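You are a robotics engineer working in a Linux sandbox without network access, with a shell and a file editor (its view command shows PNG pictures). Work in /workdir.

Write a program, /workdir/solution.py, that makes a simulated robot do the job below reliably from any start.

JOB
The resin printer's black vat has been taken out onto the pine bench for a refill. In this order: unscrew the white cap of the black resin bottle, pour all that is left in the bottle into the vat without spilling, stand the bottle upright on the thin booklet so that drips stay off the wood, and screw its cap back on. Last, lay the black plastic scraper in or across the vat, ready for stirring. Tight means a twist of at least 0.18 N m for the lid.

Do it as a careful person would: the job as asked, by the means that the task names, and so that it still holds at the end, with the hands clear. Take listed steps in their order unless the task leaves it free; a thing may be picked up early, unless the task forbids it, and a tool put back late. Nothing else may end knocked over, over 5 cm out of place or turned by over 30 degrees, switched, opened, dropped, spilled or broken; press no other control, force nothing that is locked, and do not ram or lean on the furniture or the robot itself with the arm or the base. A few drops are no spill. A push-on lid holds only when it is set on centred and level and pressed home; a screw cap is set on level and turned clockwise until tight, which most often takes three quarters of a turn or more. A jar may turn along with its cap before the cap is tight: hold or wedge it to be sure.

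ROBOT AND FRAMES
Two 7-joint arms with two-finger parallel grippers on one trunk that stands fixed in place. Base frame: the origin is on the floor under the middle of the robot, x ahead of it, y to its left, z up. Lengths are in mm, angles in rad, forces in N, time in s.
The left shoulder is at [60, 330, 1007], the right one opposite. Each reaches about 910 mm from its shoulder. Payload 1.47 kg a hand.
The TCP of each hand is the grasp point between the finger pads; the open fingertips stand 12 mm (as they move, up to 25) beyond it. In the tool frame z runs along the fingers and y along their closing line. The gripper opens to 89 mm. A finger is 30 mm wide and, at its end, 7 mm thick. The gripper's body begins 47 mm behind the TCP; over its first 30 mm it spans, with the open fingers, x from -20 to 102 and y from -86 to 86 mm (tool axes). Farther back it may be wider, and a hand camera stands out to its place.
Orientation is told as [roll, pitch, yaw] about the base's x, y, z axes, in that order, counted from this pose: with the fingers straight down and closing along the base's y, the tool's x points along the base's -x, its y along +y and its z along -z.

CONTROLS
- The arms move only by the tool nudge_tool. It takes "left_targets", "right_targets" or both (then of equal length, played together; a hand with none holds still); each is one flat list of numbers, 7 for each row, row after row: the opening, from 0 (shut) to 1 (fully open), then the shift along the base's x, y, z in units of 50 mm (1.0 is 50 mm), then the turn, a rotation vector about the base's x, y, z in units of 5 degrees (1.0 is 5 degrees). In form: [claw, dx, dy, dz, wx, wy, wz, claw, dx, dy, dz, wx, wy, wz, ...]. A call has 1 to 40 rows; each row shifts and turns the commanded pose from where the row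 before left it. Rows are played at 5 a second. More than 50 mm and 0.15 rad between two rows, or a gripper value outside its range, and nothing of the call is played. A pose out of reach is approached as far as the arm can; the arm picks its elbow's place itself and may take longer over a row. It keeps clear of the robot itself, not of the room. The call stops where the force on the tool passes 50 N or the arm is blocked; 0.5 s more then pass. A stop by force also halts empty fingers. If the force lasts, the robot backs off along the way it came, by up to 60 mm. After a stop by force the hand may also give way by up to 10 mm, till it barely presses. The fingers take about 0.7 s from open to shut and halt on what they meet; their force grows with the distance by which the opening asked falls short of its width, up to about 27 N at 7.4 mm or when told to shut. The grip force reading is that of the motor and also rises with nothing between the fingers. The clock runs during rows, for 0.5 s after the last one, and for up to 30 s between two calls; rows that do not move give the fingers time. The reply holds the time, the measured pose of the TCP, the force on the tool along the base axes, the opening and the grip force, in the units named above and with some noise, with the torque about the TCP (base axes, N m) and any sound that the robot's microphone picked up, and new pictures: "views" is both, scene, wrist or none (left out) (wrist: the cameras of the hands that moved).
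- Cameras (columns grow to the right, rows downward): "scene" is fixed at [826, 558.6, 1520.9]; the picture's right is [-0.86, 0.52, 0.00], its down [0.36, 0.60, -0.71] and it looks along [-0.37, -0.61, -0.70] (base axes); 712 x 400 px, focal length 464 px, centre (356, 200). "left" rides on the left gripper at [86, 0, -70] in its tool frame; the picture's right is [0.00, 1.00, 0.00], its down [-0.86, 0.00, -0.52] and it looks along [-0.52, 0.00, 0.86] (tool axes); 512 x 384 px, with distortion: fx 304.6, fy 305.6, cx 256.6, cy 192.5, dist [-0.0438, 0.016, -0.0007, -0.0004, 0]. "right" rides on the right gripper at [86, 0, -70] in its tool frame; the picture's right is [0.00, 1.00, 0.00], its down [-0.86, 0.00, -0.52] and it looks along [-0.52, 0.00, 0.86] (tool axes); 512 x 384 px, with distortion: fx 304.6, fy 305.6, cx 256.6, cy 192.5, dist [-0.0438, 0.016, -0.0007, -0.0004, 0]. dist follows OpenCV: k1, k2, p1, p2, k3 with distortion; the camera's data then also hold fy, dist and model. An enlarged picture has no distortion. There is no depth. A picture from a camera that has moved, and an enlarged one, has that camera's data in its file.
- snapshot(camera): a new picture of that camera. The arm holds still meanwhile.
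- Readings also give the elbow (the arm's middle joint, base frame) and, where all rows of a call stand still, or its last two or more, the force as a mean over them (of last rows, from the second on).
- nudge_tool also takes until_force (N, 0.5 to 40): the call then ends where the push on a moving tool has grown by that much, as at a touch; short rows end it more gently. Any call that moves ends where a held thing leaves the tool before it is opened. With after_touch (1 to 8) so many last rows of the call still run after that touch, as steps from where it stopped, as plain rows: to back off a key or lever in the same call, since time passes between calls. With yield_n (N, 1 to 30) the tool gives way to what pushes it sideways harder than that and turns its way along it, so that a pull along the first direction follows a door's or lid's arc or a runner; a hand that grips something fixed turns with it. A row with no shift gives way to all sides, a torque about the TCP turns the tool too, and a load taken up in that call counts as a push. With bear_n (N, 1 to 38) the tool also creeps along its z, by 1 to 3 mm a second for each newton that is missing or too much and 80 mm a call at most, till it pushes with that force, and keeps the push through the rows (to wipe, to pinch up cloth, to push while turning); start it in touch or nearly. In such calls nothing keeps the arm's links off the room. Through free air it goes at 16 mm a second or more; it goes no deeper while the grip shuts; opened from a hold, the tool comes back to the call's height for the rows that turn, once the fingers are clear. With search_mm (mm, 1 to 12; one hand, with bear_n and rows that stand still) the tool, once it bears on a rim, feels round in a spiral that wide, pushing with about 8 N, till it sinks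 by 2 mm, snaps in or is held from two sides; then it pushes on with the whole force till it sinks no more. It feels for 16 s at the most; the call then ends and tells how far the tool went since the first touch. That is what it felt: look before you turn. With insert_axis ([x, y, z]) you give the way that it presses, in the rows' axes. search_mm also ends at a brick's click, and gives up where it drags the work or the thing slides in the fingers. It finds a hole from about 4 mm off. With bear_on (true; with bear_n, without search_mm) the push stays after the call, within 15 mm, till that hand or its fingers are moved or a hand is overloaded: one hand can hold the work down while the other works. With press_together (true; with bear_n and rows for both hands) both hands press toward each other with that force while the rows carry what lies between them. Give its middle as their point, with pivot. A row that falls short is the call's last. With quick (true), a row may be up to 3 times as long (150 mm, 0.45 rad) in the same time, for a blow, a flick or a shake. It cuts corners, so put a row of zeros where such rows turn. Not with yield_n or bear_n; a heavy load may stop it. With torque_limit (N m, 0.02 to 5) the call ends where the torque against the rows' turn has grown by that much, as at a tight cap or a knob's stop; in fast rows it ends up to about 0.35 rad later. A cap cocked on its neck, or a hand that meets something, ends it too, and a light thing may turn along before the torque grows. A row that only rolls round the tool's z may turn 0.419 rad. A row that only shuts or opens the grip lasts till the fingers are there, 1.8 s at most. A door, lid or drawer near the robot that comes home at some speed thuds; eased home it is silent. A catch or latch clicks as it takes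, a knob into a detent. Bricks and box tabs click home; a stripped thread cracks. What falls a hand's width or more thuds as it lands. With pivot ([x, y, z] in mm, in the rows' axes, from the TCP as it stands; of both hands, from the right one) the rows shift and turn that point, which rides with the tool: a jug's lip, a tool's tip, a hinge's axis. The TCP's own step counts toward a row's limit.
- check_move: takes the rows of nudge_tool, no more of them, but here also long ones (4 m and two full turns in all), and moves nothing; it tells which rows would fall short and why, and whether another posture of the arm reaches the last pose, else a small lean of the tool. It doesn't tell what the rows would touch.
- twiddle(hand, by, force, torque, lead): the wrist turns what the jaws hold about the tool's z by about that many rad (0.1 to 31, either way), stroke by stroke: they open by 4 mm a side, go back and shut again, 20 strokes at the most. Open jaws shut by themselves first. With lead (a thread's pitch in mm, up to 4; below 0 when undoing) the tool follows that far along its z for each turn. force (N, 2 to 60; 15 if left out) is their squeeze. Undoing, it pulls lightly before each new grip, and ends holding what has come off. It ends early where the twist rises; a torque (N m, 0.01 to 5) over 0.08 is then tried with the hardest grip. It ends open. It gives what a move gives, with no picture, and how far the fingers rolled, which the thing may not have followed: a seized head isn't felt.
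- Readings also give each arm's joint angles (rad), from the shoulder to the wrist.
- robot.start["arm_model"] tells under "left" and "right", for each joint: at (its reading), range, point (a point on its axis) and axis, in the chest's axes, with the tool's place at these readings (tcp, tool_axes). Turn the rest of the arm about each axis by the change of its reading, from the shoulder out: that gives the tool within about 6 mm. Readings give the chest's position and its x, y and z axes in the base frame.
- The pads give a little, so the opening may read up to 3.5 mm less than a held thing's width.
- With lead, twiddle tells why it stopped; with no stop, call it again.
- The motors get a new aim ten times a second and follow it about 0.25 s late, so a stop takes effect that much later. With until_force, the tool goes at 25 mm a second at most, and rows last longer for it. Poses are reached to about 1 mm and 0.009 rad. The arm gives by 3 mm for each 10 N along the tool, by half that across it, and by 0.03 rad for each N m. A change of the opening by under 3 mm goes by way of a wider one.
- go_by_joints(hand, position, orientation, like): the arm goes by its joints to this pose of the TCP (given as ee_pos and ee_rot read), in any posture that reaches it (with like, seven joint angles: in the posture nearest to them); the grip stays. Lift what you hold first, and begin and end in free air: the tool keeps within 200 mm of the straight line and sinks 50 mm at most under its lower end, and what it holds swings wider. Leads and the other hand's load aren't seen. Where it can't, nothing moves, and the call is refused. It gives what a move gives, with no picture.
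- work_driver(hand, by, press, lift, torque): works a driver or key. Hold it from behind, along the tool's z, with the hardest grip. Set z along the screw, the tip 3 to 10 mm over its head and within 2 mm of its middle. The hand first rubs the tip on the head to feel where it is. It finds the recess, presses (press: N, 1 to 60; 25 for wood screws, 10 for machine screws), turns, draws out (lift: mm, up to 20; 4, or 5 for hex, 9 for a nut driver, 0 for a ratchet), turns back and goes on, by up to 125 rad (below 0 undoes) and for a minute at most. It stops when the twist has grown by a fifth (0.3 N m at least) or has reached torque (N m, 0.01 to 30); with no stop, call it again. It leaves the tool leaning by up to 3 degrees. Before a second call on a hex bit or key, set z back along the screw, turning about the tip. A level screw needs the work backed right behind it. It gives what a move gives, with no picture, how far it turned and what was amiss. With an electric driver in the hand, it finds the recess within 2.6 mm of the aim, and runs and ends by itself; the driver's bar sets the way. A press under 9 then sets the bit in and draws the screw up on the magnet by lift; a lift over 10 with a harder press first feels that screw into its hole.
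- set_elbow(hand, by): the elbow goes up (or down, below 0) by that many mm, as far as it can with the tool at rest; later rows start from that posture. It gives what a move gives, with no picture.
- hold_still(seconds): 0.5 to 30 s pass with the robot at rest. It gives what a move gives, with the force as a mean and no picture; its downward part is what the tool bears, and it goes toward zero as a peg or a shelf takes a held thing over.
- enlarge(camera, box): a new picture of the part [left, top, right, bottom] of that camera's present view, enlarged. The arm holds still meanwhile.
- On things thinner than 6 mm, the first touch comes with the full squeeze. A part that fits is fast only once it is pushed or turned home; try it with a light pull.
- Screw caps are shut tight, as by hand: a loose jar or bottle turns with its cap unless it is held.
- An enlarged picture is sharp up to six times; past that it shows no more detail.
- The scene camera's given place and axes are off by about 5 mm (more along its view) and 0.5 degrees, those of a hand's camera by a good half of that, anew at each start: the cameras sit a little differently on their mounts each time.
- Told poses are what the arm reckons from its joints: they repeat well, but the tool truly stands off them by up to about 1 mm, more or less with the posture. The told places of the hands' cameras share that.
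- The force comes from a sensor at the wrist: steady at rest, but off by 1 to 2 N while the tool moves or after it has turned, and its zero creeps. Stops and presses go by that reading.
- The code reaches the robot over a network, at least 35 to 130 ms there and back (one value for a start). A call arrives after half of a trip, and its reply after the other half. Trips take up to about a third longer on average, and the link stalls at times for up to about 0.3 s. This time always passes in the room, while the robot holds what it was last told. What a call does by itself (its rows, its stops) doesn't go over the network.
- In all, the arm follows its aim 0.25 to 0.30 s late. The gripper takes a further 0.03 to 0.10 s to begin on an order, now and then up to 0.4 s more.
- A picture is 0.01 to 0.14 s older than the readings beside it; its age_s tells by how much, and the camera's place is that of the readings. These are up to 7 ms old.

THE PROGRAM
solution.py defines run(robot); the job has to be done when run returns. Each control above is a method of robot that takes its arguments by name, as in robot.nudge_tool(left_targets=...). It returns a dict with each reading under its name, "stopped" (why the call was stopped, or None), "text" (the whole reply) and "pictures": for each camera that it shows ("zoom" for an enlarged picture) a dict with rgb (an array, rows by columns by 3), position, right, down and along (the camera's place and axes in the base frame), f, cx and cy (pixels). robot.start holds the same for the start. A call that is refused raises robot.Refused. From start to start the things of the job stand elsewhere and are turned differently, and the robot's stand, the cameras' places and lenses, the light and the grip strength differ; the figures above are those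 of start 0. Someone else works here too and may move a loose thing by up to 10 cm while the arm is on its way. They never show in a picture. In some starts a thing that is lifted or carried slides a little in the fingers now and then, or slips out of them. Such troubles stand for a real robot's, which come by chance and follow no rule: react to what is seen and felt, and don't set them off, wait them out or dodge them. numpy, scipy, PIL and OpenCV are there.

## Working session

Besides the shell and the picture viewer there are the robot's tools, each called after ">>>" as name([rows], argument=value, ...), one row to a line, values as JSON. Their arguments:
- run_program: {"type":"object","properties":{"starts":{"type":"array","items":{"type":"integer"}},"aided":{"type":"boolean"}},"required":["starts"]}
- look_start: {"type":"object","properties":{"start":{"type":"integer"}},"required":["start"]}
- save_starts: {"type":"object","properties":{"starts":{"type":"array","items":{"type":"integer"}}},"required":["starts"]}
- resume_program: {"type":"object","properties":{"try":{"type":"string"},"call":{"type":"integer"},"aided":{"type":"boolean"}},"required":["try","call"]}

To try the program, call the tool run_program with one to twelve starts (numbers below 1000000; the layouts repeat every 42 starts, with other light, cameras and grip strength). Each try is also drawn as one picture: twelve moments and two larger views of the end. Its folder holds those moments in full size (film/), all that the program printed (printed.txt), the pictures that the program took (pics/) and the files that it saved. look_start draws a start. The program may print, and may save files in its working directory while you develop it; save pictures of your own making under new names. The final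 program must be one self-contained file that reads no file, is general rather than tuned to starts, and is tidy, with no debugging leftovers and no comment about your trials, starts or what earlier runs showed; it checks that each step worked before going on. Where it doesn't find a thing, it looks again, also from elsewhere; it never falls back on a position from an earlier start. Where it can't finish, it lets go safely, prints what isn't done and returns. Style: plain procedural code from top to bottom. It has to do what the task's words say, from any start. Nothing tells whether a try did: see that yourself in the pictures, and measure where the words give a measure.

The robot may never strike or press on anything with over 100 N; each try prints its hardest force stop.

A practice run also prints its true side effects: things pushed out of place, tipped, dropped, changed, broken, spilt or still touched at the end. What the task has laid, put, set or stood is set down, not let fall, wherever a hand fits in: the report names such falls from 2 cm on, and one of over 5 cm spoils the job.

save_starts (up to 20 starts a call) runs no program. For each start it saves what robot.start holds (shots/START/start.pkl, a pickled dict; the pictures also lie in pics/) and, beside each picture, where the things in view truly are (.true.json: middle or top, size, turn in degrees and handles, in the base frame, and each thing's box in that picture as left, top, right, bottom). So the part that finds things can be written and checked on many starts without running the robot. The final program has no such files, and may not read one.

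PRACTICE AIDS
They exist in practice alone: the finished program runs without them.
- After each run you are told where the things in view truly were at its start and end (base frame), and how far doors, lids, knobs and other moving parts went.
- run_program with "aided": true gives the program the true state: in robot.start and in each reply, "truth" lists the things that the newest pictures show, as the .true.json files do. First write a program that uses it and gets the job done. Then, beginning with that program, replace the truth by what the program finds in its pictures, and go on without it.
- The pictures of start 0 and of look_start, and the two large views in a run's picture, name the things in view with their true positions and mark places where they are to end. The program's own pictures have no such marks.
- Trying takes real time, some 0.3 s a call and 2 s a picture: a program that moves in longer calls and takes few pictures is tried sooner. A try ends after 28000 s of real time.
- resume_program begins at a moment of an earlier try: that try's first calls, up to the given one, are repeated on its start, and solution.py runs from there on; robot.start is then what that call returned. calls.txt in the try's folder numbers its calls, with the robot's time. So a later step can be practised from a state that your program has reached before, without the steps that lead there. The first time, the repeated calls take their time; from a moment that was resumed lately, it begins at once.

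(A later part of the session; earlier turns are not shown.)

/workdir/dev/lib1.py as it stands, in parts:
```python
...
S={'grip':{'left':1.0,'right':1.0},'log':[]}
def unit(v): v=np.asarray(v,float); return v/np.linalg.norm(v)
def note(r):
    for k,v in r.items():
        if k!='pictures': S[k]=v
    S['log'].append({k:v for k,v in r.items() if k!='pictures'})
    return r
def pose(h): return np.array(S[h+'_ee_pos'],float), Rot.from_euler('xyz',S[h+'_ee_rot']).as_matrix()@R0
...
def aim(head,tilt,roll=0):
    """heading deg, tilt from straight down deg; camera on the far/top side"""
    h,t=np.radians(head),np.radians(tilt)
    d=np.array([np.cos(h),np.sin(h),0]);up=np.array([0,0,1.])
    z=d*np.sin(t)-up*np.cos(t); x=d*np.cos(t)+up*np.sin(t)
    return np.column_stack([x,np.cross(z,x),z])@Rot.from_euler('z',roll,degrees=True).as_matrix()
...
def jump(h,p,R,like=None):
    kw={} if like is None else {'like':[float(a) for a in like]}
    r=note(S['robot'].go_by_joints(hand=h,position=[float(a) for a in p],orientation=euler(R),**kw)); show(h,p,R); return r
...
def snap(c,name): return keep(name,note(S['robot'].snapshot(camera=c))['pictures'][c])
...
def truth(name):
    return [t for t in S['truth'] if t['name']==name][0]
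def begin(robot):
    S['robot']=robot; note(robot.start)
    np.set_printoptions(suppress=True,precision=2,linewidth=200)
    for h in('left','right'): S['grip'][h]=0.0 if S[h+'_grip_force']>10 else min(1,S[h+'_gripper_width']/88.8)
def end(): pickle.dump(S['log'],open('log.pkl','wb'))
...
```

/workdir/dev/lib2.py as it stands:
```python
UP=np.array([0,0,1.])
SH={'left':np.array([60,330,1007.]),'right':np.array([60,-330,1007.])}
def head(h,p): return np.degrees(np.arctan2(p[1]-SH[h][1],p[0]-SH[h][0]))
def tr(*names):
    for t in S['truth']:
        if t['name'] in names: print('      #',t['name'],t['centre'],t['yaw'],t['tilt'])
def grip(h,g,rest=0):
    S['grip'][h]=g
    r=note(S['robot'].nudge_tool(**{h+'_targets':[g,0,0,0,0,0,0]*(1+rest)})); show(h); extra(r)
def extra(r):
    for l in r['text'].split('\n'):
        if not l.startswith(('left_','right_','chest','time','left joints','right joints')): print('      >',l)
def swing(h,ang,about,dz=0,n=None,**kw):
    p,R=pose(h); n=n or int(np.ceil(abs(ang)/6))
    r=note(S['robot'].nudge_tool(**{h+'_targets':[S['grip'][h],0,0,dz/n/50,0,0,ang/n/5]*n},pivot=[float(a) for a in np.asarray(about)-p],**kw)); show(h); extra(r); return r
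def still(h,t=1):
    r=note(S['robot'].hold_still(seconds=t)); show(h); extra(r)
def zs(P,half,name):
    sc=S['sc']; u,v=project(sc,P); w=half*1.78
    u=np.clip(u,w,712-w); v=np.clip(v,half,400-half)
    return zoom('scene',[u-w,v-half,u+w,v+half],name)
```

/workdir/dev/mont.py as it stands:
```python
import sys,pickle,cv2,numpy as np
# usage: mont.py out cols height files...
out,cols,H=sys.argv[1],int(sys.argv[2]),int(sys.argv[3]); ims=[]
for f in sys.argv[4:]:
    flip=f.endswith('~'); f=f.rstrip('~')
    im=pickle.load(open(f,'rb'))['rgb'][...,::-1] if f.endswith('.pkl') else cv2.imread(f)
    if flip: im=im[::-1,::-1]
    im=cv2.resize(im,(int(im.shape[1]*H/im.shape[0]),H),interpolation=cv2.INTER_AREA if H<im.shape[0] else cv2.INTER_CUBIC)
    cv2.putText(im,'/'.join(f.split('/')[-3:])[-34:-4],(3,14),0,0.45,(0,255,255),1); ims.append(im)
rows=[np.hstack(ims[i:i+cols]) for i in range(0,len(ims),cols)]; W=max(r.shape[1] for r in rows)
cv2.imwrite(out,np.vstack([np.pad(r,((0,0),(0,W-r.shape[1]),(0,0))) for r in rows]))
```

>>> resume_program(try="runs/005_start23", call=120, aided=true)

```text
start 23: the program ran to its end; ended at 266 s after 38 calls; force stops 0; side effects: resin bottle tipped; zine is still touched; picture: runs/006_start23/film.png
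truly, at the start (base frame, mm): resin bottle middle [764.0, 184.0, 859.0], turned -147.0 degrees; resin vat middle [620.0, 50.0, 795.0], turned 90.0 degrees; booklet middle [865.0, -215.0, 782.0], turned 121.0 degrees; plastic scraper middle [842.0, -20.0, 786.0], turned -120.0 degrees
truly, at the end (base frame, mm): resin bottle middle [988.0, -177.0, 817.0], turned 108.0 degrees; resin vat middle [620.0, 50.0, 795.0], turned 90.0 degrees; booklet middle [877.0, -219.0, 782.0], turned 125.0 degrees; plastic scraper middle [842.0, -20.0, 786.0], turned -120.0 degrees; wash and cure station power switch middle [945.0, -60.0, 826.0], turned to -7.0 degrees (shut -7.0, open 7.0); lid middle [1062.0, -154.0, 814.0], turned -72.0 degrees; wooden tile middle [762.0, 543.0, 938.0], turned -8.0 degrees; tile case front clasp middle [806.0, 493.0, 966.0], turned to -0.0 degrees (shut 0.0, open 60.0); wooden tile middle [769.0, 591.0, 938.0], turned -8.0 degrees; plywood card middle [737.0, 372.0, 806.0], turned 1.0 degrees; wooden tile middle [812.0, 536.0, 938.0], turned -8.0 degrees; clear tile case lid middle [815.0, 560.0, 973.0], turned -8.0 degrees; plywood card middle [740.0, 373.0, 802.0], turned 1.0 degrees; wash and cure station mode dial middle [939.0, 150.0, 844.0], turned to -0.0 degrees (shut 0.0, open 70.0); plywood card middle [740.0, 373.0, 798.0], turned -1.0 degrees; plywood card middle [740.0, 374.0, 794.0], turned 0.0 degrees
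truly, parts that move: wash and cure station door turns from 0 (shut) to 110 (open) degrees: 0 at the start, 0 to 0 on the way, 0 at the end; wash and cure station mode dial turns from 0 (shut) to 70 (open) degrees: -0 at the start, -0 to -0 on the way, -0 at the end; wash and cure station power switch turns from -7 (shut) to 7 (open) degrees: -7 at the start, -7 to -7 on the way, -7 at the end; tile case front clasp turns from 0 (shut) to 60 (open) degrees: -0 at the start, -0 to -0 on the way, -0 at the end; resin printer print button slides from 0 (shut) to 3 (open) mm: -0 at the start, -0 to -0 on the way, -0 at the end; wash and cure station start button slides from 0 (shut) to 3 (open) mm: -0 at the start, -0 to -0 on the way, -0 at the end
T [0.07, 0.02, 0.0] w 48.4 0.0 q [0.57, 1.02, -0.68, 1.04, 0.24, 0.6, 0.54] 
t244.3 r [ 859.6 -214.8  924.7] err None None F [-0.4, 0.1, 0.3] T [-0.04, -0.05, -0.05] w 48.4 0.5 q [-0.02, 0.91, 0.18, 1.08, 0.39, 0.59, -0.84] 
t245.8 r [ 859.3 -215.7  925.4] err None None F [-0.3, 0.0, 0.1] T [-0.01, -0.03, -0.02] w 0.0 22.4 q [-0.02, 0.91, 0.18, 1.08, 0.39, 0.59, -0.84] 
      # resin bottle [901.0, -202.0, 866.0] 96.0 8
      # lid [910.0, -195.0, 942.0] -73.0 8
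t249.1 r [ 861.8 -211.   856.5] err None None F [0.1, -0.1, 0.6] T [0.07, 0.06, -0.01] w 0.0 22.4 q [0.59, 1.14, -0.69, 1.07, 0.29, 0.5, 0.56] 
      > heard: thud
      # resin bottle [989.0, -178.0, 817.0] 107.0 92
      # lid [1062.0, -157.0, 814.0] -74.0 92
t250.3 r [ 861.6 -210.3  855.7] err None None F [-0.5, -0.1, 0.1] T [0.05, -0.03, 0.02] w 47.6 0.1 q [0.59, 1.14, -0.69, 1.07, 0.29, 0.5, 0.56] 
t253.1 r [ 859.1 -215.3  856.2] err None None F [-0.3, -0.3, -0.4] T [0.05, -0.06, 0.01] w 47.6 0.2 q [-0.08, 1.01, 0.3, 1.12, 0.29, 0.46, -0.85] 
t254.5 r [ 859.2 -215.4  856.2] err None None F [-0.4, 0.1, -0.1] T [0.0, -0.05, -0.03] w 0.0 21.1 q [-0.08, 1.01, 0.3, 1.12, 0.29, 0.46, -0.85] 
      # resin bottle [989.0, -178.0, 817.0] 107.0 92
      # lid [1062.0, -157.0, 814.0] -74.0 92
t258.3 r [ 863.2 -209.7  813.6] err None None F [-5.0, -1.2, 13.2] T [0.0, 0.06, -0.03] w 0.0 22.1 q [0.59, 1.23, -0.7, 1.06, 0.34, 0.43, 0.57] 
      # resin bottle [989.0, -178.0, 817.0] 107.0 92
      # lid [1062.0, -157.0, 814.0] -73.0 92
t259.9 r [ 863.5 -209.6  813.2] err None None F [-0.3, -0.1, 0.5] T [0.07, 0.02, 0.01] w 47.6 0.1 q [0.59, 1.23, -0.7, 1.06, 0.34, 0.42, 0.58] 
t262.5 r [ 861.1 -214.6  812.9] err None None F [0.2, 1.3, 10.5] T [0.04, -0.01, -0.17] w 48.1 0.7 q [-0.13, 1.11, 0.39, 1.11, 0.21, 0.36, -0.85] 
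t264.1 r [ 860.7 -212.9  814. ] err None None F [-1.9, 0.9, 12.0] T [0.05, 0.02, 0.02] w 0.0 22.3 q [-0.12, 1.11, 0.38, 1.11, 0.21, 0.38, -0.85] 
      # resin bottle [988.0, -177.0, 817.0] 108.0 92
      # lid [1061.0, -154.0, 814.0] -72.0 92
t265.3 r [ 860.6 -212.4  814.5] err None None F [0.0, 0.3, 0.6] T [-0.05, 0.07, 0.01] w 0.0 22.4 q [-0.06, 1.07, 0.3, 1.17, 0.22, 0.28, -0.71] stopped in row 4 (right hand): the held thing left the tool; the commanded pose is now the measured one
      > stopped in row 4 (right hand): the held thing left the tool; the commanded pose is now the measured one
      # resin bottle [988.0, -177.0, 817.0] 108.0 92
      # lid [1062.0, -154.0, 814.0] -72.0 92
```

```bash
cd /workdir/runs/006_start23; head -46 printed.txt | sed 's/err None None//; s/ q \[.*\]//' | cut -c1-130 ; python3 /workdir/dev/mont.py /tmp/a.png 4 300 r_cap1.pkl r_neck0.pkl r_neck1.pkl z_on.pkl; grep -n . calls.txt | sed -n 121,145p | cut -d: -f2 | tr '\n' ';'
```

```text
t197.6 r [640.4   0.2 999.6] err [ 0.4  0.2 -0.4] 0.2 F [0.0, -0.2, 0.0] T [0.05, -0.02, -0.01] w 88.7 0.0 
t199.8 r [724.3 177.5 872.7] err [ 0.2 -0.3  3.1] 0.4 F [0.1, -0.3, 0.5] T [0.04, 0.02, 0.0] w 52.8 0.0 
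t201.8 r [723.9 178.2 808.7] err [-0.2  0.4 -0.9] 0.3 F [1.1, 0.5, 1.5] T [0.03, 0.04, -0.03] w 52.8 0.5 
t203.0 r [724.7 177.5 810.3]  F [0.5, -0.5, 3.6] T [0.05, -0.03, 0.02] w 35.7 27.9 
      # lid [727.0, 179.0, 788.0] 73.0 0
t205.8 r [ 723.2  177.5 1006.2] err [-0.9 -0.3 -3.4] None F [-0.1, -0.1, 0.1] T [0.0, -0.01, -0.02] w 35.7 28.2 
t209.6 r [ 821.8 -247.2 1022. ] err [ 0.1 -0.6  0.4] 0.3 F [-0.2, 0.3, -0.4] T [0.0, -0.07, -0.06] w 35.7 27.3 
t211.3 r [ 862.4 -216.6  980. ] err [0.3 0.5 0.4] 0.2 F [0.0, -0.2, 0.1] T [0.04, -0.03, 0.0] w 35.7 27.7 
      # resin bottle [865.0, -215.0, 863.0] -174.0 0
      # lid [865.0, -214.0, 957.0] 71.0 0
t215.7 r [ 862.4 -217.3  962.7]  F [-0.4, -0.1, 1.0] T [-0.02, -0.02, -0.03] w 35.7 27.9 stopped in row 18 (right hand): the force
      > stopped in row 18 (right hand): the force on the tool changed by as much as was asked; the commanded pose now lies on the 
      # resin bottle [865.0, -215.0, 863.0] -174.0 0
      # lid [865.0, -215.0, 940.0] 71.0 0
      # resin bottle [865.0, -215.0, 863.0] -174.0 0
      # lid [865.0, -215.0, 940.0] 71.0 0
t219.1 r [ 862.3 -212.6  961.5]  F [-1.5, -0.3, 12.1] T [0.05, 0.14, 0.05] w 35.7 28.0 
      # resin bottle [866.0, -215.0, 863.0] -178.0 0
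      # lid [866.0, -214.0, 940.0] 15.0 0
t221.0 r [ 862.2 -212.7  961.6]  F [-0.2, 0.0, 0.1] T [0.03, -0.01, 0.0] w 48.4 0.0 
t223.7 r [ 861.5 -217.2  948.7]  F [-0.2, 0.1, 0.1] T [0.0, -0.02, -0.01] w 48.4 0.1 
t225.7 r [ 861.4 -217.1  949. ]  F [-0.6, 0.0, 2.4] T [0.02, -0.02, 0.0] w 35.1 27.8 
      # resin bottle [866.0, -213.0, 863.0] -178.0 0
      # lid [866.0, -213.0, 940.0] 16.0 0
t230.4 r [ 862.2 -214.4  948.5]  F [-0.8, -1.7, 12.8] T [-0.08, 0.2, 0.09] w 35.1 28.0 
      # resin bottle [868.0, -217.0, 863.0] 126.0 0
      # lid [868.0, -217.0, 940.0] -40.0 0
t232.6 r [ 862.2 -214.4  949.8]  F [-0.2, -0.1, -0.1] T [0.04, -0.02, 0.01] w 48.4 0.1 
t235.3 r [ 861.2 -216.2  937. ]  F [0.0, -0.3, -0.2] T [0.03, -0.02, 0.01] w 48.4 0.8 
t236.5 r [ 861.8 -216.1  939.6]  F [-0.6, -0.7, 3.1] T [-0.01, 0.02, -0.01] w 35.1 28.0 
      # resin bottle [879.0, -205.0, 863.0] 145.0 1
      # lid [879.0, -204.0, 940.0] -24.0 1
t240.3 r [ 863.2 -211.5  938.9]  F [-0.8, -0.2, 12.0] T [0.15, -0.04, 0.15] w 35.1 27.8 
      # resin bottle [883.0, -219.0, 863.0] 89.0 0
      # lid [883.0, -219.0, 940.0] -79.0 0
t241.8 r [ 863.8 -211.5  938.5]  F [-0.2, -0.2, 0.4] T [0.07, 0.02, 0.0] w 48.4 0.0 
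t244.3 r [ 859.6 -214.8  924.7]  F [-0.4, 0.1, 0.3] T [-0.04, -0.05, -0.05] w 48.4 0.5 
t245.8 r [ 859.3 -215.7  925.4]  F [-0.3, 0.0, 0.1] T [-0.01, -0.03, -0.02] w 0.0 22.4 
      # resin bottle [901.0, -202.0, 866.0] 96.0 8
      # lid [910.0, -195.0, 942.0] -73.0 8
t249.1 r [ 861.8 -211.   856.5]  F [0.1, -0.1, 0.6] T [0.07, 0.06, -0.01] w 0.0 22.4 
      > heard: thud
      # resin bottle [989.0, -178.0, 817.0] 107.0 92
      # lid [1062.0, -157.0, 814.0] -74.0 92
t250.3 r [ 861.6 -210.3  855.7]  F [-0.5, -0.1, 0.1] T [0.05, -0.03, 0.02] w 47.6 0.1 
t253.1 r [ 859.1 -215.3  856.2]  F [-0.3, -0.3, -0.4] T [0.05, -0.06, 0.01] w 47.6 0.2 
121 194.0 s snapshot;122 197.6 s go_by_joints;123 199.8 s nudge_tool;124 199.8 s snapshot;125 201.8 s nudge_tool;126 203.0 s nudge_tool;127 203.1 s snapshot;128 205.8 s nudge_tool;129 209.6 s nudge_tool;130 209.7 s snapshot;131 211.3 s nudge_tool;132 211.3 s snapshot;133 211.4 s snapshot;134 215.7 s nudge_tool;135 215.7 s enlarge;136 219.1 s nudge_tool;137 221.0 s nudge_tool;138 223.7 s nudge_tool;139 225.7 s nudge_tool;140 230.4 s nudge_tool;141 232.6 s nudge_tool;142 235.3 s nudge_tool;143 236.5 s nudge_tool;144 240.3 s nudge_tool;145 241.8 s nudge_tool;
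```

View /tmp/a.png

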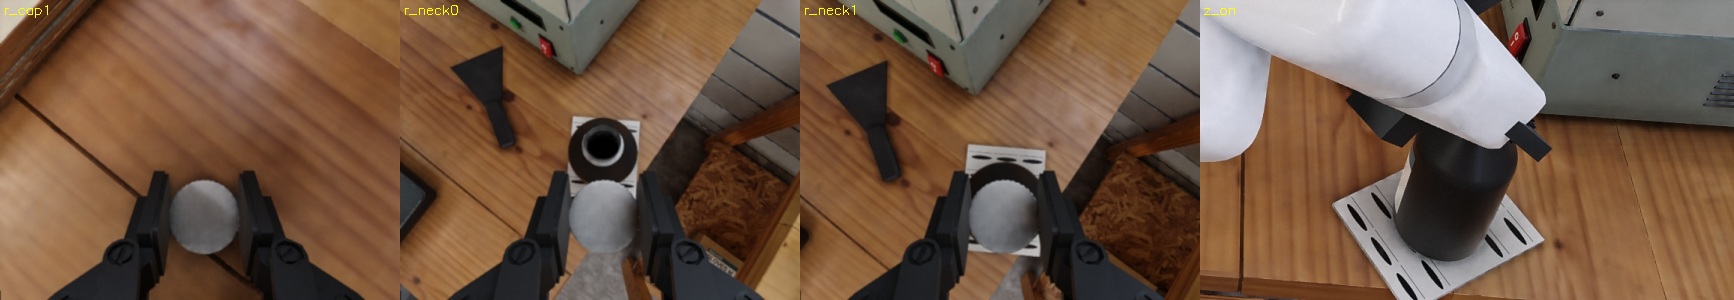

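```bash
cd /workdir; cat >> dev/lib2.py <<'E'
def rel(h,d,n=1,**kw):
    r=note(S['robot'].nudge_tool(**{h+'_targets':[S['grip'][h],*[float(a)/n/50 for a in d],0,0,0]*n},**kw)); show(h); return r
def tr(*names):
    print('      #',' | '.join(f"{t['name'][-6:]} {t['centre']} {t['yaw']} {t['tilt']}" for t in S['truth'] if t['name'] in names))
def show(h,p=None,R=None):
    q,Q=pose(h)
    print(f"t{S['time']:.1f}",h[0],q,'F',S[h+'_wrist_force'],'T',S[h+'_torque'],'w',S[h+'_gripper_width'],(S['stopped'] or '')[:70])
E
cat > dev/e5.py <<'E'
def run(robot):
    begin(robot); S['sc']=snap('scene','s0'); still('right',.5); S['grip']['right']=0
    B=np.array([865,-215,944.]); A=28
    T=lambda: tr('lid','resin bottle','booklet')
    piv=lambda: np.r_[truth('lid')['centre'][:2],pose('right')[0][2]]
    snap('right','r0')
    for k in range(5):
        if k: grip('right',0,1)
        rel('right',[0,0,-2.5],2)
        r=swing('right',-2*A,piv(),dz=-.5,n=14,torque_limit=0.15); T()
        if r['stopped']: break
        rel('right',[0,0,2.5],2)
        grip('right',.54); swing('right',2*A,piv())
    else:
        grip('right',0,1); rel('right',[0,0,-2.5],2)
    for j in range(4):
        for i in range(3): swing('right',-4,piv(),n=3); T()
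        rel('right',[0,0,-1.5],2)
    end()
E
cat dev/lib1.py dev/lib2.py dev/e5.py > solution.py; sed -i "s/S\[h+'_grip_force'\]>10 else min(1,S\[h+'_gripper_width'\]\/88.8)/S.get(h+'_grip_force',0)>10 else min(1,S.get(h+'_gripper_width',88.8)\/88.8)/" dev/lib0.py dev/lib1.py solution.py; echo "    print('.'*2600)" >> solution.py
```

```text
(no output)
```

>>> resume_program(try="runs/006_start23", call=134, aided=true)

```text
start 23: the program ran to its end; ended at 297 s after 50 calls; force stops 0; side effects: resin bottle/cap is still touched; picture: runs/007_start23/film.png
truly, at the start (base frame, mm): resin bottle middle [764.0, 184.0, 859.0], turned -147.0 degrees; resin vat middle [620.0, 50.0, 795.0], turned 90.0 degrees; booklet middle [865.0, -215.0, 782.0], turned 121.0 degrees; plastic scraper middle [842.0, -20.0, 786.0], turned -120.0 degrees
truly, at the end (base frame, mm): resin bottle middle [857.0, -217.0, 863.0], turned -50.0 degrees; resin vat middle [620.0, 50.0, 795.0], turned 90.0 degrees; booklet middle [866.0, -215.0, 782.0], turned 121.0 degrees; plastic scraper middle [842.0, -20.0, 786.0], turned -120.0 degrees; lid middle [858.0, -216.0, 940.0], turned 103.0 degrees; wash and cure station power switch middle [945.0, -60.0, 826.0], turned to -7.0 degrees (shut -7.0, open 7.0); wash and cure station door middle [951.0, 52.0, 1127.0], turned to 0.0 degrees (shut 0.0, open 110.0); wooden tile middle [762.0, 543.0, 938.0], turned -8.0 degrees; tile case front clasp middle [806.0, 493.0, 966.0], turned to -0.0 degrees (shut 0.0, open 60.0); wooden tile middle [769.0, 591.0, 938.0], turned -8.0 degrees; plywood card middle [737.0, 372.0, 806.0], turned 1.0 degrees; wooden tile middle [812.0, 536.0, 938.0], turned -8.0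 degrees; clear tile case lid middle [815.0, 560.0, 973.0], turned -8.0 degrees; wash tub middle [1092.0, 55.0, 1105.0], turned -90.0 degrees; clear tile case middle [815.0, 560.0, 946.0], turned -8.0 degrees; clear offcut box lid middle [795.0, 575.0, 920.0], turned -4.0 degrees
truly, parts that move: tile case front clasp turns from 0 (shut) to 60 (open) degrees: -0 at the start, -0 to -0 on the way, -0 at the end; wash and cure station power switch turns from -7 (shut) to 7 (open) degrees: -7 at the start, -7 to -7 on the way, -7 at the end; wash and cure station door turns from 0 (shut) to 110 (open) degrees: 0 at the start, 0 to 0 on the way, 0 at the end; wash and cure station start button slides from 0 (shut) to 3 (open) mm: -0 at the start, -0 to -0 on the way, -0 at the end; wash and cure station mode dial turns from 0 (shut) to 70 (open) degrees: -0 at the start, -0 to -0 on the way, -0 at the end
......................................................................................................................................................................................................................................................................................................................................................................................................................................................................................................................................................................................................................................................................................................................................................................................................................................................................................................................................................................................................................................................................................................................................................................................................................................................................................................................................................................................................................................................................................................................................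.............................................................................................................................................................................................................................................................................................................................................................................................................................................................................................................................................................................................................................................................................................................................................................................................................................................................................................................................................................................................................................................................
```

```bash
cd /workdir/runs/007_start23; cut -c1-150 printed.txt
```

```text
t216.8 r [ 862.7 -217.5  962.7] F [-0.5, 0.1, 1.1] T [-0.04, -0.02, -0.05] w 35.7 
t217.9 r [ 862.6 -217.6  962.7] F [-0.5, 0.1, 2.9] T [-0.03, 0.0, -0.02] w 35.7 
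t223.3 r [ 861.1 -214.1  962.1] F [-0.3, -0.6, 3.2] T [0.06, 0.03, 0.05] w 35.7 
      # bottle [865.0, -216.0, 863.0] 148.0 0 | ooklet [865.0, -215.0, 782.0] 121.0 0 | lid [865.0, -216.0, 940.0] 15.0 0
t224.3 r [ 861.  -214.2  962.2] F [0.5, -0.5, 1.1] T [0.06, -0.02, 0.01] w 35.7 
t225.3 r [ 861.  -214.1  962. ] F [0.0, -0.3, -0.3] T [0.07, -0.02, 0.02] w 48.4 
t227.9 r [ 861.6 -217.8  962.8] F [-0.2, -0.3, -0.3] T [0.05, -0.07, 0.01] w 48.4 
t229.3 r [ 861.6 -218.1  963. ] F [-0.2, 0.0, -0.1] T [0.02, -0.03, -0.01] w 35.1 
t230.2 r [ 861.6 -218.1  962.9] F [-0.5, 0.0, 2.8] T [0.02, 0.05, 0.0] w 35.1 
t235.6 r [ 861.8 -214.5  962.5] F [0.0, -0.6, 3.1] T [0.04, 0.01, 0.02] w 35.1 
      # bottle [865.0, -217.0, 863.0] 110.0 0 | ooklet [865.0, -215.0, 782.0] 121.0 0 | lid [865.0, -216.0, 940.0] -41.0 0
t236.7 r [ 861.7 -214.8  962.6] F [0.3, -0.3, 1.2] T [0.05, -0.02, 0.01] w 35.1 
t237.7 r [ 861.5 -213.7  962.2] F [0.0, -0.4, 0.0] T [0.07, 0.0, 0.03] w 48.4 
t240.2 r [ 860.4 -217.9  963.1] F [0.3, -0.2, -0.2] T [0.04, 0.0, 0.03] w 48.4 
t241.7 r [ 860.5 -218.4  963.1] F [0.1, -0.3, 0.2] T [0.02, 0.01, 0.03] w 35.1 
t242.6 r [ 860.3 -218.7  962.9] F [-0.2, -0.6, 3.0] T [0.08, 0.07, 0.04] w 35.1 
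t246.4 r [ 859.8 -213.   962.5] F [-0.8, 0.2, 2.8] T [0.17, 0.06, 0.03] w 35.1 
      # bottle [864.0, -216.0, 863.0] 72.0 0 | ooklet [865.0, -215.0, 782.0] 121.0 0 | lid [865.0, -215.0, 940.0] -97.0 1
t247.4 r [ 859.6 -213.9  962.5] F [-0.2, 0.6, 1.0] T [0.14, -0.02, 0.0] w 35.1 
t248.4 r [ 859.7 -213.8  962.5] F [-0.2, 0.0, 0.2] T [0.04, 0.0, 0.0] w 48.1 
t251.1 r [ 859.  -217.8  962.5] F [-0.3, -0.1, 0.0] T [0.0, -0.02, 0.0] w 48.1 
t252.3 r [ 859.3 -218.7  962.5] F [-0.1, 0.1, 0.3] T [-0.01, 0.0, 0.0] w 35.1 
t253.3 r [ 859.3 -218.9  962.3] F [-0.2, -0.1, 2.7] T [0.02, 0.02, 0.0] w 35.1 
t258.3 r [ 858.1 -213.4  962. ] F [-0.3, 0.6, 3.4] T [0.28, 0.07, 0.03] w 35.1 
      # bottle [862.0, -216.0, 863.0] 22.0 1 | ooklet [865.0, -215.0, 782.0] 121.0 0 | lid [862.0, -215.0, 940.0] -153.0 1
t259.3 r [ 858.1 -214.2  962.1] F [0.4, 0.7, 1.4] T [0.18, 0.05, -0.03] w 35.1 
t260.3 r [ 858.1 -214.3  962.1] F [0.0, 0.1, 0.0] T [0.03, 0.01, -0.04] w 48.4 
t263.7 r [ 857.1 -219.2  961.6] F [0.2, -0.2, 0.3] T [-0.01, 0.06, 0.01] w 48.4 
t265.8 r [ 856.8 -219.   962.5] F [0.2, 0.1, 0.0] T [-0.01, 0.03, 0.0] w 35.7 
t267.2 r [ 857.2 -219.2  961.1] F [0.1, -0.2, 1.9] T [-0.02, 0.04, -0.01] w 35.7 
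t271.8 r [ 855.8 -213.8  961. ] F [-0.4, 0.6, 2.6] T [0.21, -0.01, 0.02] w 35.7 
      # bottle [859.0, -217.0, 863.0] -33.0 1 | ooklet [866.0, -215.0, 782.0] 121.0 0 | lid [860.0, -216.0, 940.0] 151.0 1
t272.9 r [ 855.5 -214.3  962.2] F [-0.1, 0.0, -0.4] T [0.03, 0.01, -0.02] w 35.7 
t273.9 r [ 855.8 -214.4  962.6] F [0.0, 0.0, 0.1] T [0.04, 0.02, -0.01] w 48.4 
t276.6 r [ 852.8 -217.7  962.8] F [0.1, 0.7, -0.3] T [-0.06, -0.02, -0.04] w 48.4 
t277.9 r [ 853.  -218.4  963.3] F [0.3, 0.1, -0.1] T [-0.02, 0.04, -0.01] w 35.7 
t278.9 r [ 853.1 -218.7  963.1] F [-0.2, -0.3, 3.0] T [0.05, 0.1, 0.03] w 35.7 
t280.1 r [ 853.  -218.6  962.9] F [-0.2, -0.6, 3.8] T [0.02, 0.2, 0.05] w 35.7 
      # bottle [857.0, -218.0, 863.0] -35.0 1 | ooklet [866.0, -215.0, 782.0] 121.0 0 | lid [856.0, -216.0, 940.0] 147.0 1
t281.3 r [ 852.7 -218.1  963. ] F [-0.6, -0.5, 3.2] T [-0.05, 0.17, 0.01] w 35.7 
      # bottle [857.0, -217.0, 863.0] -38.0 1 | ooklet [866.0, -215.0, 782.0] 121.0 0 | lid [856.0, -216.0, 940.0] 143.0 1
t282.5 r [ 852.1 -217.8  962.9] F [-1.1, -0.3, 4.9] T [0.04, 0.12, 0.0] w 35.7 
      # bottle [856.0, -217.0, 863.0] -39.0 1 | ooklet [866.0, -215.0, 782.0] 121.0 0 | lid [856.0, -216.0, 940.0] 139.0 1
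t283.5 r [ 852.2 -217.8  962.9] F [-0.2, -0.4, 4.3] T [0.04, 0.06, 0.0] w 35.7 
t284.7 r [ 852.2 -217.5  962.9] F [-0.1, -0.3, 4.3] T [0.02, 0.22, 0.02] w 35.7 
      # bottle [857.0, -217.0, 863.0] -41.0 1 | ooklet [866.0, -215.0, 782.0] 121.0 0 | lid [857.0, -216.0, 940.0] 135.0 1
t285.9 r [ 852.5 -216.7  963. ] F [-0.4, -0.5, 4.1] T [0.08, 0.25, 0.05] w 35.7 
      # bottle [857.0, -217.0, 863.0] -42.0 1 | ooklet [866.0, -215.0, 782.0] 121.0 0 | lid [857.0, -216.0, 940.0] 131.0 1
t287.1 r [ 853.  -216.3  962.9] F [-0.8, 0.2, 5.2] T [0.14, 0.18, 0.01] w 35.7 
      # bottle [857.0, -217.0, 863.0] -44.0 1 | ooklet [866.0, -215.0, 782.0] 121.0 0 | lid [857.0, -215.0, 940.0] 127.0 1
t288.1 r [ 853.1 -216.8  963. ] F [-0.2, -0.1, 5.8] T [0.05, 0.09, -0.02] w 35.7 
t289.3 r [ 853.3 -216.1  962.9] F [-0.6, -0.3, 4.9] T [0.06, 0.07, 0.01] w 35.7 
      # bottle [857.0, -217.0, 863.0] -45.0 1 | ooklet [866.0, -215.0, 782.0] 121.0 0 | lid [858.0, -216.0, 940.0] 123.0 1
t290.5 r [ 852.8 -216.   962.8] F [-0.7, -0.3, 6.1] T [0.1, -0.07, 0.0] w 35.7 
      # bottle [857.0, -217.0, 863.0] -46.0 1 | ooklet [866.0, -215.0, 782.0] 121.0 0 | lid [857.0, -216.0, 940.0] 119.0 1
t291.7 r [ 853.  -215.2  962.8] F [-1.5, 0.1, 6.3] T [0.18, 0.03, 0.01] w 35.7 
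      # bottle [857.0, -217.0, 863.0] -47.0 1 | ooklet [866.0, -215.0, 782.0] 121.0 0 | lid [857.0, -215.0, 940.0] 115.0 1
t292.7 r [ 853.4 -215.3  962.8] F [-0.8, 0.4, 6.2] T [0.17, 0.2, 0.0] w 35.7 
t293.9 r [ 853.1 -215.5  962.7] F [-0.6, 0.0, 7.1] T [0.11, 0.03, -0.02] w 35.7 
      # bottle [857.0, -217.0, 863.0] -48.0 1 | ooklet [866.0, -215.0, 782.0] 121.0 0 | lid [857.0, -216.0, 940.0] 111.0 1
t295.1 r [ 852.9 -214.3  962.5] F [-0.3, -0.6, 5.8] T [0.11, 0.05, 0.02] w 35.7 
      # bottle [857.0, -217.0, 863.0] -49.0 1 | ooklet [866.0, -215.0, 782.0] 121.0 0 | lid [857.0, -215.0, 940.0] 107.0 1
t296.4 r [ 853.2 -214.2  962.4] F [-0.8, -0.6, 7.0] T [0.05, 0.1, -0.01] w 35.7 
      # bottle [857.0, -217.0, 863.0] -50.0 1 | ooklet [866.0, -215.0, 782.0] 121.0 0 | lid [858.0, -216.0, 940.0] 103.0 1
t297.4 r [ 853.4 -214.4  962.6] F [-1.3, -0.3, 8.9] T [0.08, 0.09, -0.01] w 35.7 
......................................................................................................................................................
```

```bash
cd /workdir; cat > dev/lib3.py <<'E'
CMD={}
def sync(h): CMD[h]=pose(h)
def path(h,poses,**kw):
    p,R=CMD[h]; rows=[]
    for q,Q in poses:
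        rows+=[S['grip'][h],*((q-p)/50),*(np.degrees(Rot.from_matrix(Q@R.T).as_rotvec())/5)]; p,R=q,Q
    r=note(S['robot'].nudge_tool(**{h+'_targets':[float(a) for a in rows]},**kw)); CMD[h]=(p,R)
    q,Q=pose(h)
    print(f"t{S['time']:.1f}",h[0],q,'e',np.round(q-p,1),np.round(np.degrees(Rot.from_matrix(Q@R.T).as_rotvec()),1),'F',S[h+'_wrist_force'],'T',S[h+'_torque'],'w',S[h+'_gripper_width'],(S['stopped'] or ''))
    if 'heard' in r: print('   heard',r['heard'])
    return r
def go(h,q=None,Q=None,n=None,rest=0,**kw):
    p,R=CMD[h]; q=p if q is None else np.asarray(q,float); Q=R if Q is None else Q
    w=Rot.from_matrix(Q@R.T).as_rotvec(); n=n or int(max(1,np.ceil(np.linalg.norm(q-p)/20),np.ceil(np.linalg.norm(w)/.1)))
    return path(h,[(p+(q-p)*t,Rot.from_rotvec(w*t).as_matrix()@R) for t in np.minimum(1,np.arange(1,n+1+rest)/n)],**kw)
E
cat > dev/e5.py <<'E'
def run(robot):
    begin(robot); S['sc']=snap('scene','s0'); still('right',.5); S['grip']['right']=0; sync('right')
    B=np.array([865,-215,935.]); A=28; hd=head('right',B)
    T=lambda: tr('lid','resin bottle','booklet')
    def at(a,dz):
        R=aim(hd+a,40); return B+UP*dz-R@np.array([-15,0,23.5]),R
    snap('right','r0')
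    for k in range(8):
        D=18 if k<5 else 32
        if k: grip('right',0,1)
        go('right',*at(A,-D),n=4)
        path('right',[at(a,-D) for a in np.linspace(A,0,8)[1:]])
        path('right',[at(a,-D) for a in np.linspace(0,-A,8)[1:]]); T()
        go('right',*at(-A,0),n=4)
        grip('right',.54); B[2]-=0.5*(k<6); path('right',[at(a,0) for a in np.linspace(-A,A,11)[1:]])
    end()
E
cat dev/lib1.py dev/lib2.py dev/lib3.py dev/e5.py > solution.py
```

```text
(no output)
```

>>> resume_program(try="runs/006_start23", call=134, aided=true)

```text
start 23: the program ran to its end; ended at 315 s after 58 calls; force stops 0; side effects: none; picture: runs/008_start23/film.png
truly, at the start (base frame, mm): resin bottle middle [764.0, 184.0, 859.0], turned -147.0 degrees; resin vat middle [620.0, 50.0, 795.0], turned 90.0 degrees; booklet middle [865.0, -215.0, 782.0], turned 121.0 degrees; plastic scraper middle [842.0, -20.0, 786.0], turned -120.0 degrees
truly, at the end (base frame, mm): resin bottle middle [862.0, -215.0, 863.0], turned -3.0 degrees; resin vat middle [620.0, 50.0, 795.0], turned 90.0 degrees; booklet middle [867.0, -215.0, 782.0], turned 119.0 degrees; plastic scraper middle [842.0, -20.0, 786.0], turned -120.0 degrees; lid middle [862.0, -215.0, 938.0], turned -18.0 degrees; wash and cure station power switch middle [945.0, -60.0, 826.0], turned to -7.0 degrees (shut -7.0, open 7.0); wash and cure station start button middle [947.0, -5.0, 832.0], slid to -0.0 (shut 0.0, open 3.0); wash and cure station door middle [951.0, 52.0, 1127.0], turned to 0.0 degrees (shut 0.0, open 110.0); wooden tile middle [762.0, 543.0, 938.0], turned -8.0 degrees; tile case front clasp middle [806.0, 493.0, 966.0], turned to -0.0 degrees (shut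 0.0, open 60.0); wooden tile middle [769.0, 591.0, 938.0], turned -8.0 degrees; plywood card middle [737.0, 372.0, 806.0], turned 1.0 degrees; wooden tile middle [812.0, 536.0, 938.0], turned -8.0 degrees; clear tile case lid middle [815.0, 560.0, 973.0], turned -8.0 degrees; plywood card middle [740.0, 373.0, 802.0], turned 1.0 degrees; plywood card middle [740.0, 373.0, 798.0], turned -1.0 degrees
truly, parts that move: wash and cure station power switch turns from -7 (shut) to 7 (open) degrees: -7 at the start, -7 to -7 on the way, -7 at the end; wash and cure station start button slides from 0 (shut) to 3 (open) mm: -0 at the start, -0 to -0 on the way, -0 at the end; wash and cure station door turns from 0 (shut) to 110 (open) degrees: 0 at the start, 0 to 0 on the way, 0 at the end; tile case front clasp turns from 0 (shut) to 60 (open) degrees: -0 at the start, -0 to -0 on the way, -0 at the end
9.7] e [ 2.7  1.8 31.6] [ 0.8 -1.8 -0.3] F [-4.9, 0.5, 26.0] T [0.23, 0.19, 0.05] w 35.7 
t284.0 r [ 865.8 -212.3  959.2] e [ 4.4  3.2 31.1] [ 0.5 -2.8  0.2] F [1.7, 2.5, 24.2] T [0.14, -0.35, 0.08] w 35.7 
t286.0 r [ 865.6 -213.9  958.5] e [ 4.  -0.1 30.4] [-0.4 -2.4  0.6] F [2.1, -2.1, 26.5] T [-0.22, -0.13, 0.09] w 35.7 
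      # bottle [873.0, -217.0, 863.0] 105.0 1 | ooklet [867.0, -215.0, 782.0] 120.0 0 | lid [872.0, -216.0, 937.0] 95.0 1
t287.4 r [ 861.2 -214.   959.4] e [-0.4 -0.2 -0.7] [ 0.  -0.1 -0.1] F [-0.2, -0.2, 0.2] T [0.06, 0.03, 0.01] w 35.7 
t288.4 r [ 861.6 -214.3  960.3] F [-0.1, 0.0, 0.4] T [0.03, 0.02, -0.01] w 48.4 
t291.0 r [ 862.5 -216.3  960.1] e [0.4 0.8 0.5] [-0.  -0.3 -0.1] F [-0.2, -0.2, 0.8] T [0.0, 0.04, 0.02] w 48.4 
t292.2 r [ 862.1 -217.2  960.4] F [0.0, 0.0, 1.7] T [0.02, -0.03, -0.03] w 35.7 
t293.6 r [ 865.4 -218.7  958.9] e [ 3.3 -1.6 31.3] [ 0.6 -1.9 -0.3] F [-3.0, -0.8, 28.7] T [0.4, 0.06, 0.07] w 35.1 
t295.6 r [ 865.9 -215.1  958.8] e [ 4.5  0.4 31.2] [ 0.3 -2.7  0.1] F [0.9, 0.3, 25.7] T [-0.01, -0.27, 0.19] w 35.1 
t297.6 r [ 865.5 -214.4  958.3] e [ 3.9 -0.6 30.7] [-0.4 -2.4  0.3] F [0.7, -1.7, 27.5] T [-0.31, -0.09, 0.13] w 35.1 
      # bottle [870.0, -216.0, 863.0] 53.0 0 | ooklet [867.0, -215.0, 782.0] 120.0 0 | lid [870.0, -216.0, 937.0] 38.0 0
t299.0 r [ 862.1 -214.1  959. ] e [ 0.5 -0.3 -0.6] [ 0.  -0.2 -0.3] F [0.0, -0.4, 1.4] T [0.03, -0.15, 0.01] w 35.1 
t300.0 r [ 862.  -213.8  958.9] F [-0.3, -0.1, 0.4] T [0.05, 0.01, 0.0] w 48.4 
t302.6 r [ 862.  -216.6  959.7] e [-0.1  0.5  0.1] [ 0.1 -0.2 -0.2] F [-0.4, 0.0, 0.4] T [-0.04, -0.03, -0.02] w 48.4 
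t303.8 r [ 862.  -217.3  960.2] F [-0.1, 0.2, 0.1] T [-0.04, 0.0, -0.03] w 35.1 
t305.2 r [ 864.1 -216.5  959.5] e [ 2.   0.6 31.9] [ 0.6 -2.  -0.2] F [-4.3, -0.1, 26.0] T [0.15, 0.04, -0.04] w 35.1 
t307.4 r [ 865.6 -214.5  958.7] e [ 4.2  1.  31.1] [ 0.2 -2.8  0.1] F [0.5, 0.9, 25.1] T [0.0, -0.15, 0.07] w 35.1 
t309.4 r [ 865.7 -213.7  958.5] e [ 4.1  0.1 30.9] [-0.4 -2.4  0.6] F [-0.4, -1.4, 28.2] T [-0.2, -0.04, 0.12] w 35.1 
      # bottle [869.0, -215.0, 862.0] -3.0 0 | ooklet [867.0, -215.0, 782.0] 119.0 0 | lid [869.0, -215.0, 937.0] -17.0 0
t310.8 r [ 862.  -214.1  959.3] e [ 0.4 -0.3 -0.3] [ 0.1 -0.2 -0.2] F [0.3, 0.0, 1.3] T [0.04, -0.09, 0.01] w 35.1 
t311.8 r [ 861.9 -214.2  959.1] F [-0.2, 0.0, 0.4] T [0.05, 0.03, 0.0] w 48.1 
t314.5 r [ 862.7 -217.9  959.9] e [ 0.6 -0.8  0.3] [-0.1  0.  -0. ] F [-0.1, -0.1, 0.6] T [-0.04, 0.03, 0.0] w 48.1
```

```bash
cd /workdir/runs/008_start23; grep -v 'w 4[78]' printed.txt | grep ' e \|#'| cut -c1-150 | head -32
```

```text
t218.5 r [ 863.1 -217.1  962.3] e [ 1.   0.  17.7] [ 0.1 -0.8 -0.2] F [-2.1, -0.5, 15.3] T [0.06, 0.17, 0.02] w 35.7 
t220.5 r [ 862.3 -215.6  962. ] e [ 0.9 -0.1 17.4] [ 0.1 -1.2  0.2] F [-1.2, -0.3, 15.3] T [-0.09, 0.09, 0.01] w 35.7 
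t222.7 r [ 862.  -212.8  961.3] e [ 0.4  1.  16.7] [-0.3 -1.4  0. ] F [-0.2, -1.4, 15.4] T [-0.21, -0.02, 0.04] w 35.7 
      # bottle [866.0, -215.0, 863.0] -176.0 0 | ooklet [865.0, -215.0, 782.0] 121.0 0 | lid [866.0, -215.0, 940.0] 15.0 0
t224.1 r [ 861.3 -213.4  962. ] e [-0.3  0.4 -0.6] [ 0.  -0.2 -0.1] F [0.2, -0.1, 0.4] T [0.06, -0.06, 0.0] w 35.7 
t230.4 r [ 862.7 -216.2  961.6] e [ 0.6  0.9 17.5] [ 0.4 -1.  -0. ] F [-2.9, 0.5, 14.8] T [0.07, 0.24, -0.01] w 35.1 
t232.4 r [ 863.  -215.   961.4] e [ 1.6  0.5 17.3] [ 0.1 -1.2 -0.2] F [-1.7, 0.4, 14.4] T [-0.03, 0.08, 0.02] w 35.1 
t234.4 r [ 862.4 -213.3  960.7] e [ 0.8  0.5 16.6] [-0.4 -1.3 -0.1] F [-0.5, -1.0, 15.0] T [-0.2, 0.07, 0.03] w 35.1 
      # bottle [865.0, -214.0, 863.0] -179.0 0 | ooklet [866.0, -215.0, 782.0] 121.0 0 | lid [865.0, -215.0, 939.0] -42.0 0
t235.8 r [ 861.6 -213.8  961.4] e [-0.  -0.  -0.7] [ 0.  -0.2 -0.3] F [0.0, -0.3, 0.6] T [0.0, -0.13, 0.02] w 35.1 
t243.8 r [ 862.3 -216.8  959.9] e [ 0.2  0.3 16.3] [ 0.2 -0.6 -0.2] F [-2.2, 0.4, 12.8] T [-0.03, 0.25, -0.01] w 35.1 
t245.7 r [ 863.  -215.9  959.8] e [ 1.6 -0.4 16.2] [ 0.  -0.7 -0. ] F [-1.8, -0.8, 12.8] T [-0.07, 0.14, 0.05] w 35.1 
t247.7 r [ 863.3 -213.8  959.1] e [ 1.7 -0.  15.5] [-0.4 -0.7 -0.1] F [-1.4, -1.1, 14.0] T [-0.21, 0.1, 0.01] w 35.1 
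      # bottle [865.0, -215.0, 863.0] 178.0 0 | ooklet [866.0, -215.0, 782.0] 121.0 0 | lid [865.0, -215.0, 938.0] -98.0 0
t249.1 r [ 861.3 -214.1  961.3] e [-0.3 -0.3 -0.3] [ 0.1  0.  -0.1] F [-0.1, 0.0, 0.3] T [0.04, 0.02, -0.01] w 35.1 
t257.0 r [ 862.9 -216.1  959.9] e [ 0.8  1.  16.8] [ 0.  -0.8 -0.2] F [-2.9, 0.8, 14.1] T [-0.02, 0.09, -0.03] w 35.1 
t259.0 r [ 862.9 -215.7  959.6] e [ 1.5 -0.2 16.5] [-0.1 -1.  -0.1] F [-0.8, 0.4, 14.2] T [-0.19, 0.14, 0.01] w 35.1 
t261.0 r [ 863.3 -213.8  959.1] e [ 1.7 -0.  16. ] [-0.7 -0.9 -0. ] F [-0.4, -0.9, 14.2] T [-0.31, 0.16, 0.01] w 35.1 
      # bottle [864.0, -214.0, 863.0] 171.0 0 | ooklet [867.0, -215.0, 782.0] 121.0 0 | lid [864.0, -215.0, 938.0] -155.0 1
t263.2 r [ 861.7 -213.7  961.2] e [0.1 0.1 0.1] [ 0.   0.  -0.2] F [-0.4, -0.2, 0.1] T [0.05, -0.04, 0.03] w 35.1 
t270.1 r [ 862.8 -215.4  960.5] e [ 0.7  1.7 17.9] [ 0.2 -1.1 -0.1] F [-1.7, 0.8, 13.6] T [-0.04, 0.23, 0.02] w 35.7 
t272.1 r [ 862.8 -214.5  959.9] e [ 1.4  1.  17.3] [ 0.1 -1.4  0.2] F [-1.0, 0.6, 14.7] T [-0.09, 0.02, 0.04] w 35.7 
t274.1 r [ 863.4 -212.5  959.3] e [ 1.8  1.3 16.7] [-0.2 -1.4  0.4] F [0.7, -0.7, 16.1] T [-0.19, -0.06, 0.14] w 35.7 
      # bottle [867.0, -212.0, 863.0] 152.0 1 | ooklet [867.0, -215.0, 782.0] 121.0 0 | lid [866.0, -214.0, 938.0] 150.0 2
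t275.5 r [ 862.2 -213.7  959.7] e [ 0.6  0.1 -0.9] [ 0.  -0.1 -0.2] F [0.4, 0.0, 0.9] T [0.03, -0.03, 0.01] w 35.7 
t281.8 r [ 864.8 -215.3  959.7] e [ 2.7  1.8 31.6] [ 0.8 -1.8 -0.3] F [-4.9, 0.5, 26.0] T [0.23, 0.19, 0.05] w 35.7 
t284.0 r [ 865.8 -212.3  959.2] e [ 4.4  3.2 31.1] [ 0.5 -2.8  0.2] F [1.7, 2.5, 24.2] T [0.14, -0.35, 0.08] w 35.7 
t286.0 r [ 865.6 -213.9  958.5] e [ 4.  -0.1 30.4] [-0.4 -2.4  0.6] F [2.1, -2.1, 26.5] T [-0.22, -0.13, 0.09] w 35.7 
      # bottle [873.0, -217.0, 863.0] 105.0 1 | ooklet [867.0, -215.0, 782.0] 120.0 0 | lid [872.0, -216.0, 937.0] 95.0 1
t287.4 r [ 861.2 -214.   959.4] e [-0.4 -0.2 -0.7] [ 0.  -0.1 -0.1] F [-0.2, -0.2, 0.2] T [0.06, 0.03, 0.01] w 35.7 
t293.6 r [ 865.4 -218.7  958.9] e [ 3.3 -1.6 31.3] [ 0.6 -1.9 -0.3] F [-3.0, -0.8, 28.7] T [0.4, 0.06, 0.07] w 35.1 
t295.6 r [ 865.9 -215.1  958.8] e [ 4.5  0.4 31.2] [ 0.3 -2.7  0.1] F [0.9, 0.3, 25.7] T [-0.01, -0.27, 0.19] w 35.1 
```

```bash
cd /workdir; tail -1 runs/008_start23/calls.txt; cat > dev/undo.py <<'E'
def measure_tight():
    b=np.array(truth('resin bottle')['centre']); b[2]=872
    S['grip']['right']=1; sync('right'); go('right',pose('right')[0]+UP*80); go('right',[650,-200,1080])
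    jump('right',[600,-200,1050],aim(28,80),like=[0.4,0.3,-0.1,2.1,2.6,0.9,-2.7]); sync('right')
    R=aim(head('right',b)+14,80); d=unit(R[:,2]*[1,1,0])
    go('right',b-d*110+UP*30,R); go('right',b-d*60); go('right',b); grip('right',0,1); go('right',b+UP*50)
    M=np.array([620,50,918.]); hd=head('right',M)+18; go('right',M,aim(hd,80)); snap('right','x')
    C=np.array(truth('lid')['centre']); L=C+UP*16.5
    S['grip']['left']=.6; sync('left'); go('left',L+UP*60,aim(hd-40,0)); go('left',L); still('left',.5); grip('left',0,1)
    for a in(2,4,6,10,15,20,30,40): go('left',L,aim(hd-40+a,0),n=2); tr('lid','resin bottle')
E
cat > dev/e6.py <<'E'
def run(robot):
    begin(robot); S['sc']=snap('scene','s0'); still('right',.5); sync('right')
    B=np.array([865,-215,932.]); A=28; hd=head('right',B)
    T=lambda: tr('lid','resin bottle')
    def at(a,dz):
        R=aim(hd+a,40); return B+UP*dz-R@np.array([-15,0,23.5]),R
    snap('right','r0')
    for D,lim in((18,.15),(18,.22),(32,.22),(32,.3),(32,.4)):
        print('=====',D,lim)
        grip('right',0,1)
        go('right',*at(A,-D),n=4,rest=3)
        r=path('right',[at(a,-D) for a in np.linspace(A,-A,15)[1:]],torque_limit=lim); T()
        if r['stopped']: sync('right'); a=np.degrees(np.arctan2(*pose('right')[1][1::-1,2]))-hd; print(a)
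        else: a=-A
        go('right',*at(a,0),n=4)
        if abs(S['right_wrist_force'][2])>5: go('right',at(a,D)[0],n=4); sync('right')
        grip('right',.54); path('right',[at(a,0) for a in np.linspace(a,A,11)[1:]])
    measure_tight(); end()
E
cat dev/lib1.py dev/lib2.py dev/lib3.py dev/undo.py dev/e6.py > solution.py
```

```text
192 314.5 s nudge_tool
```

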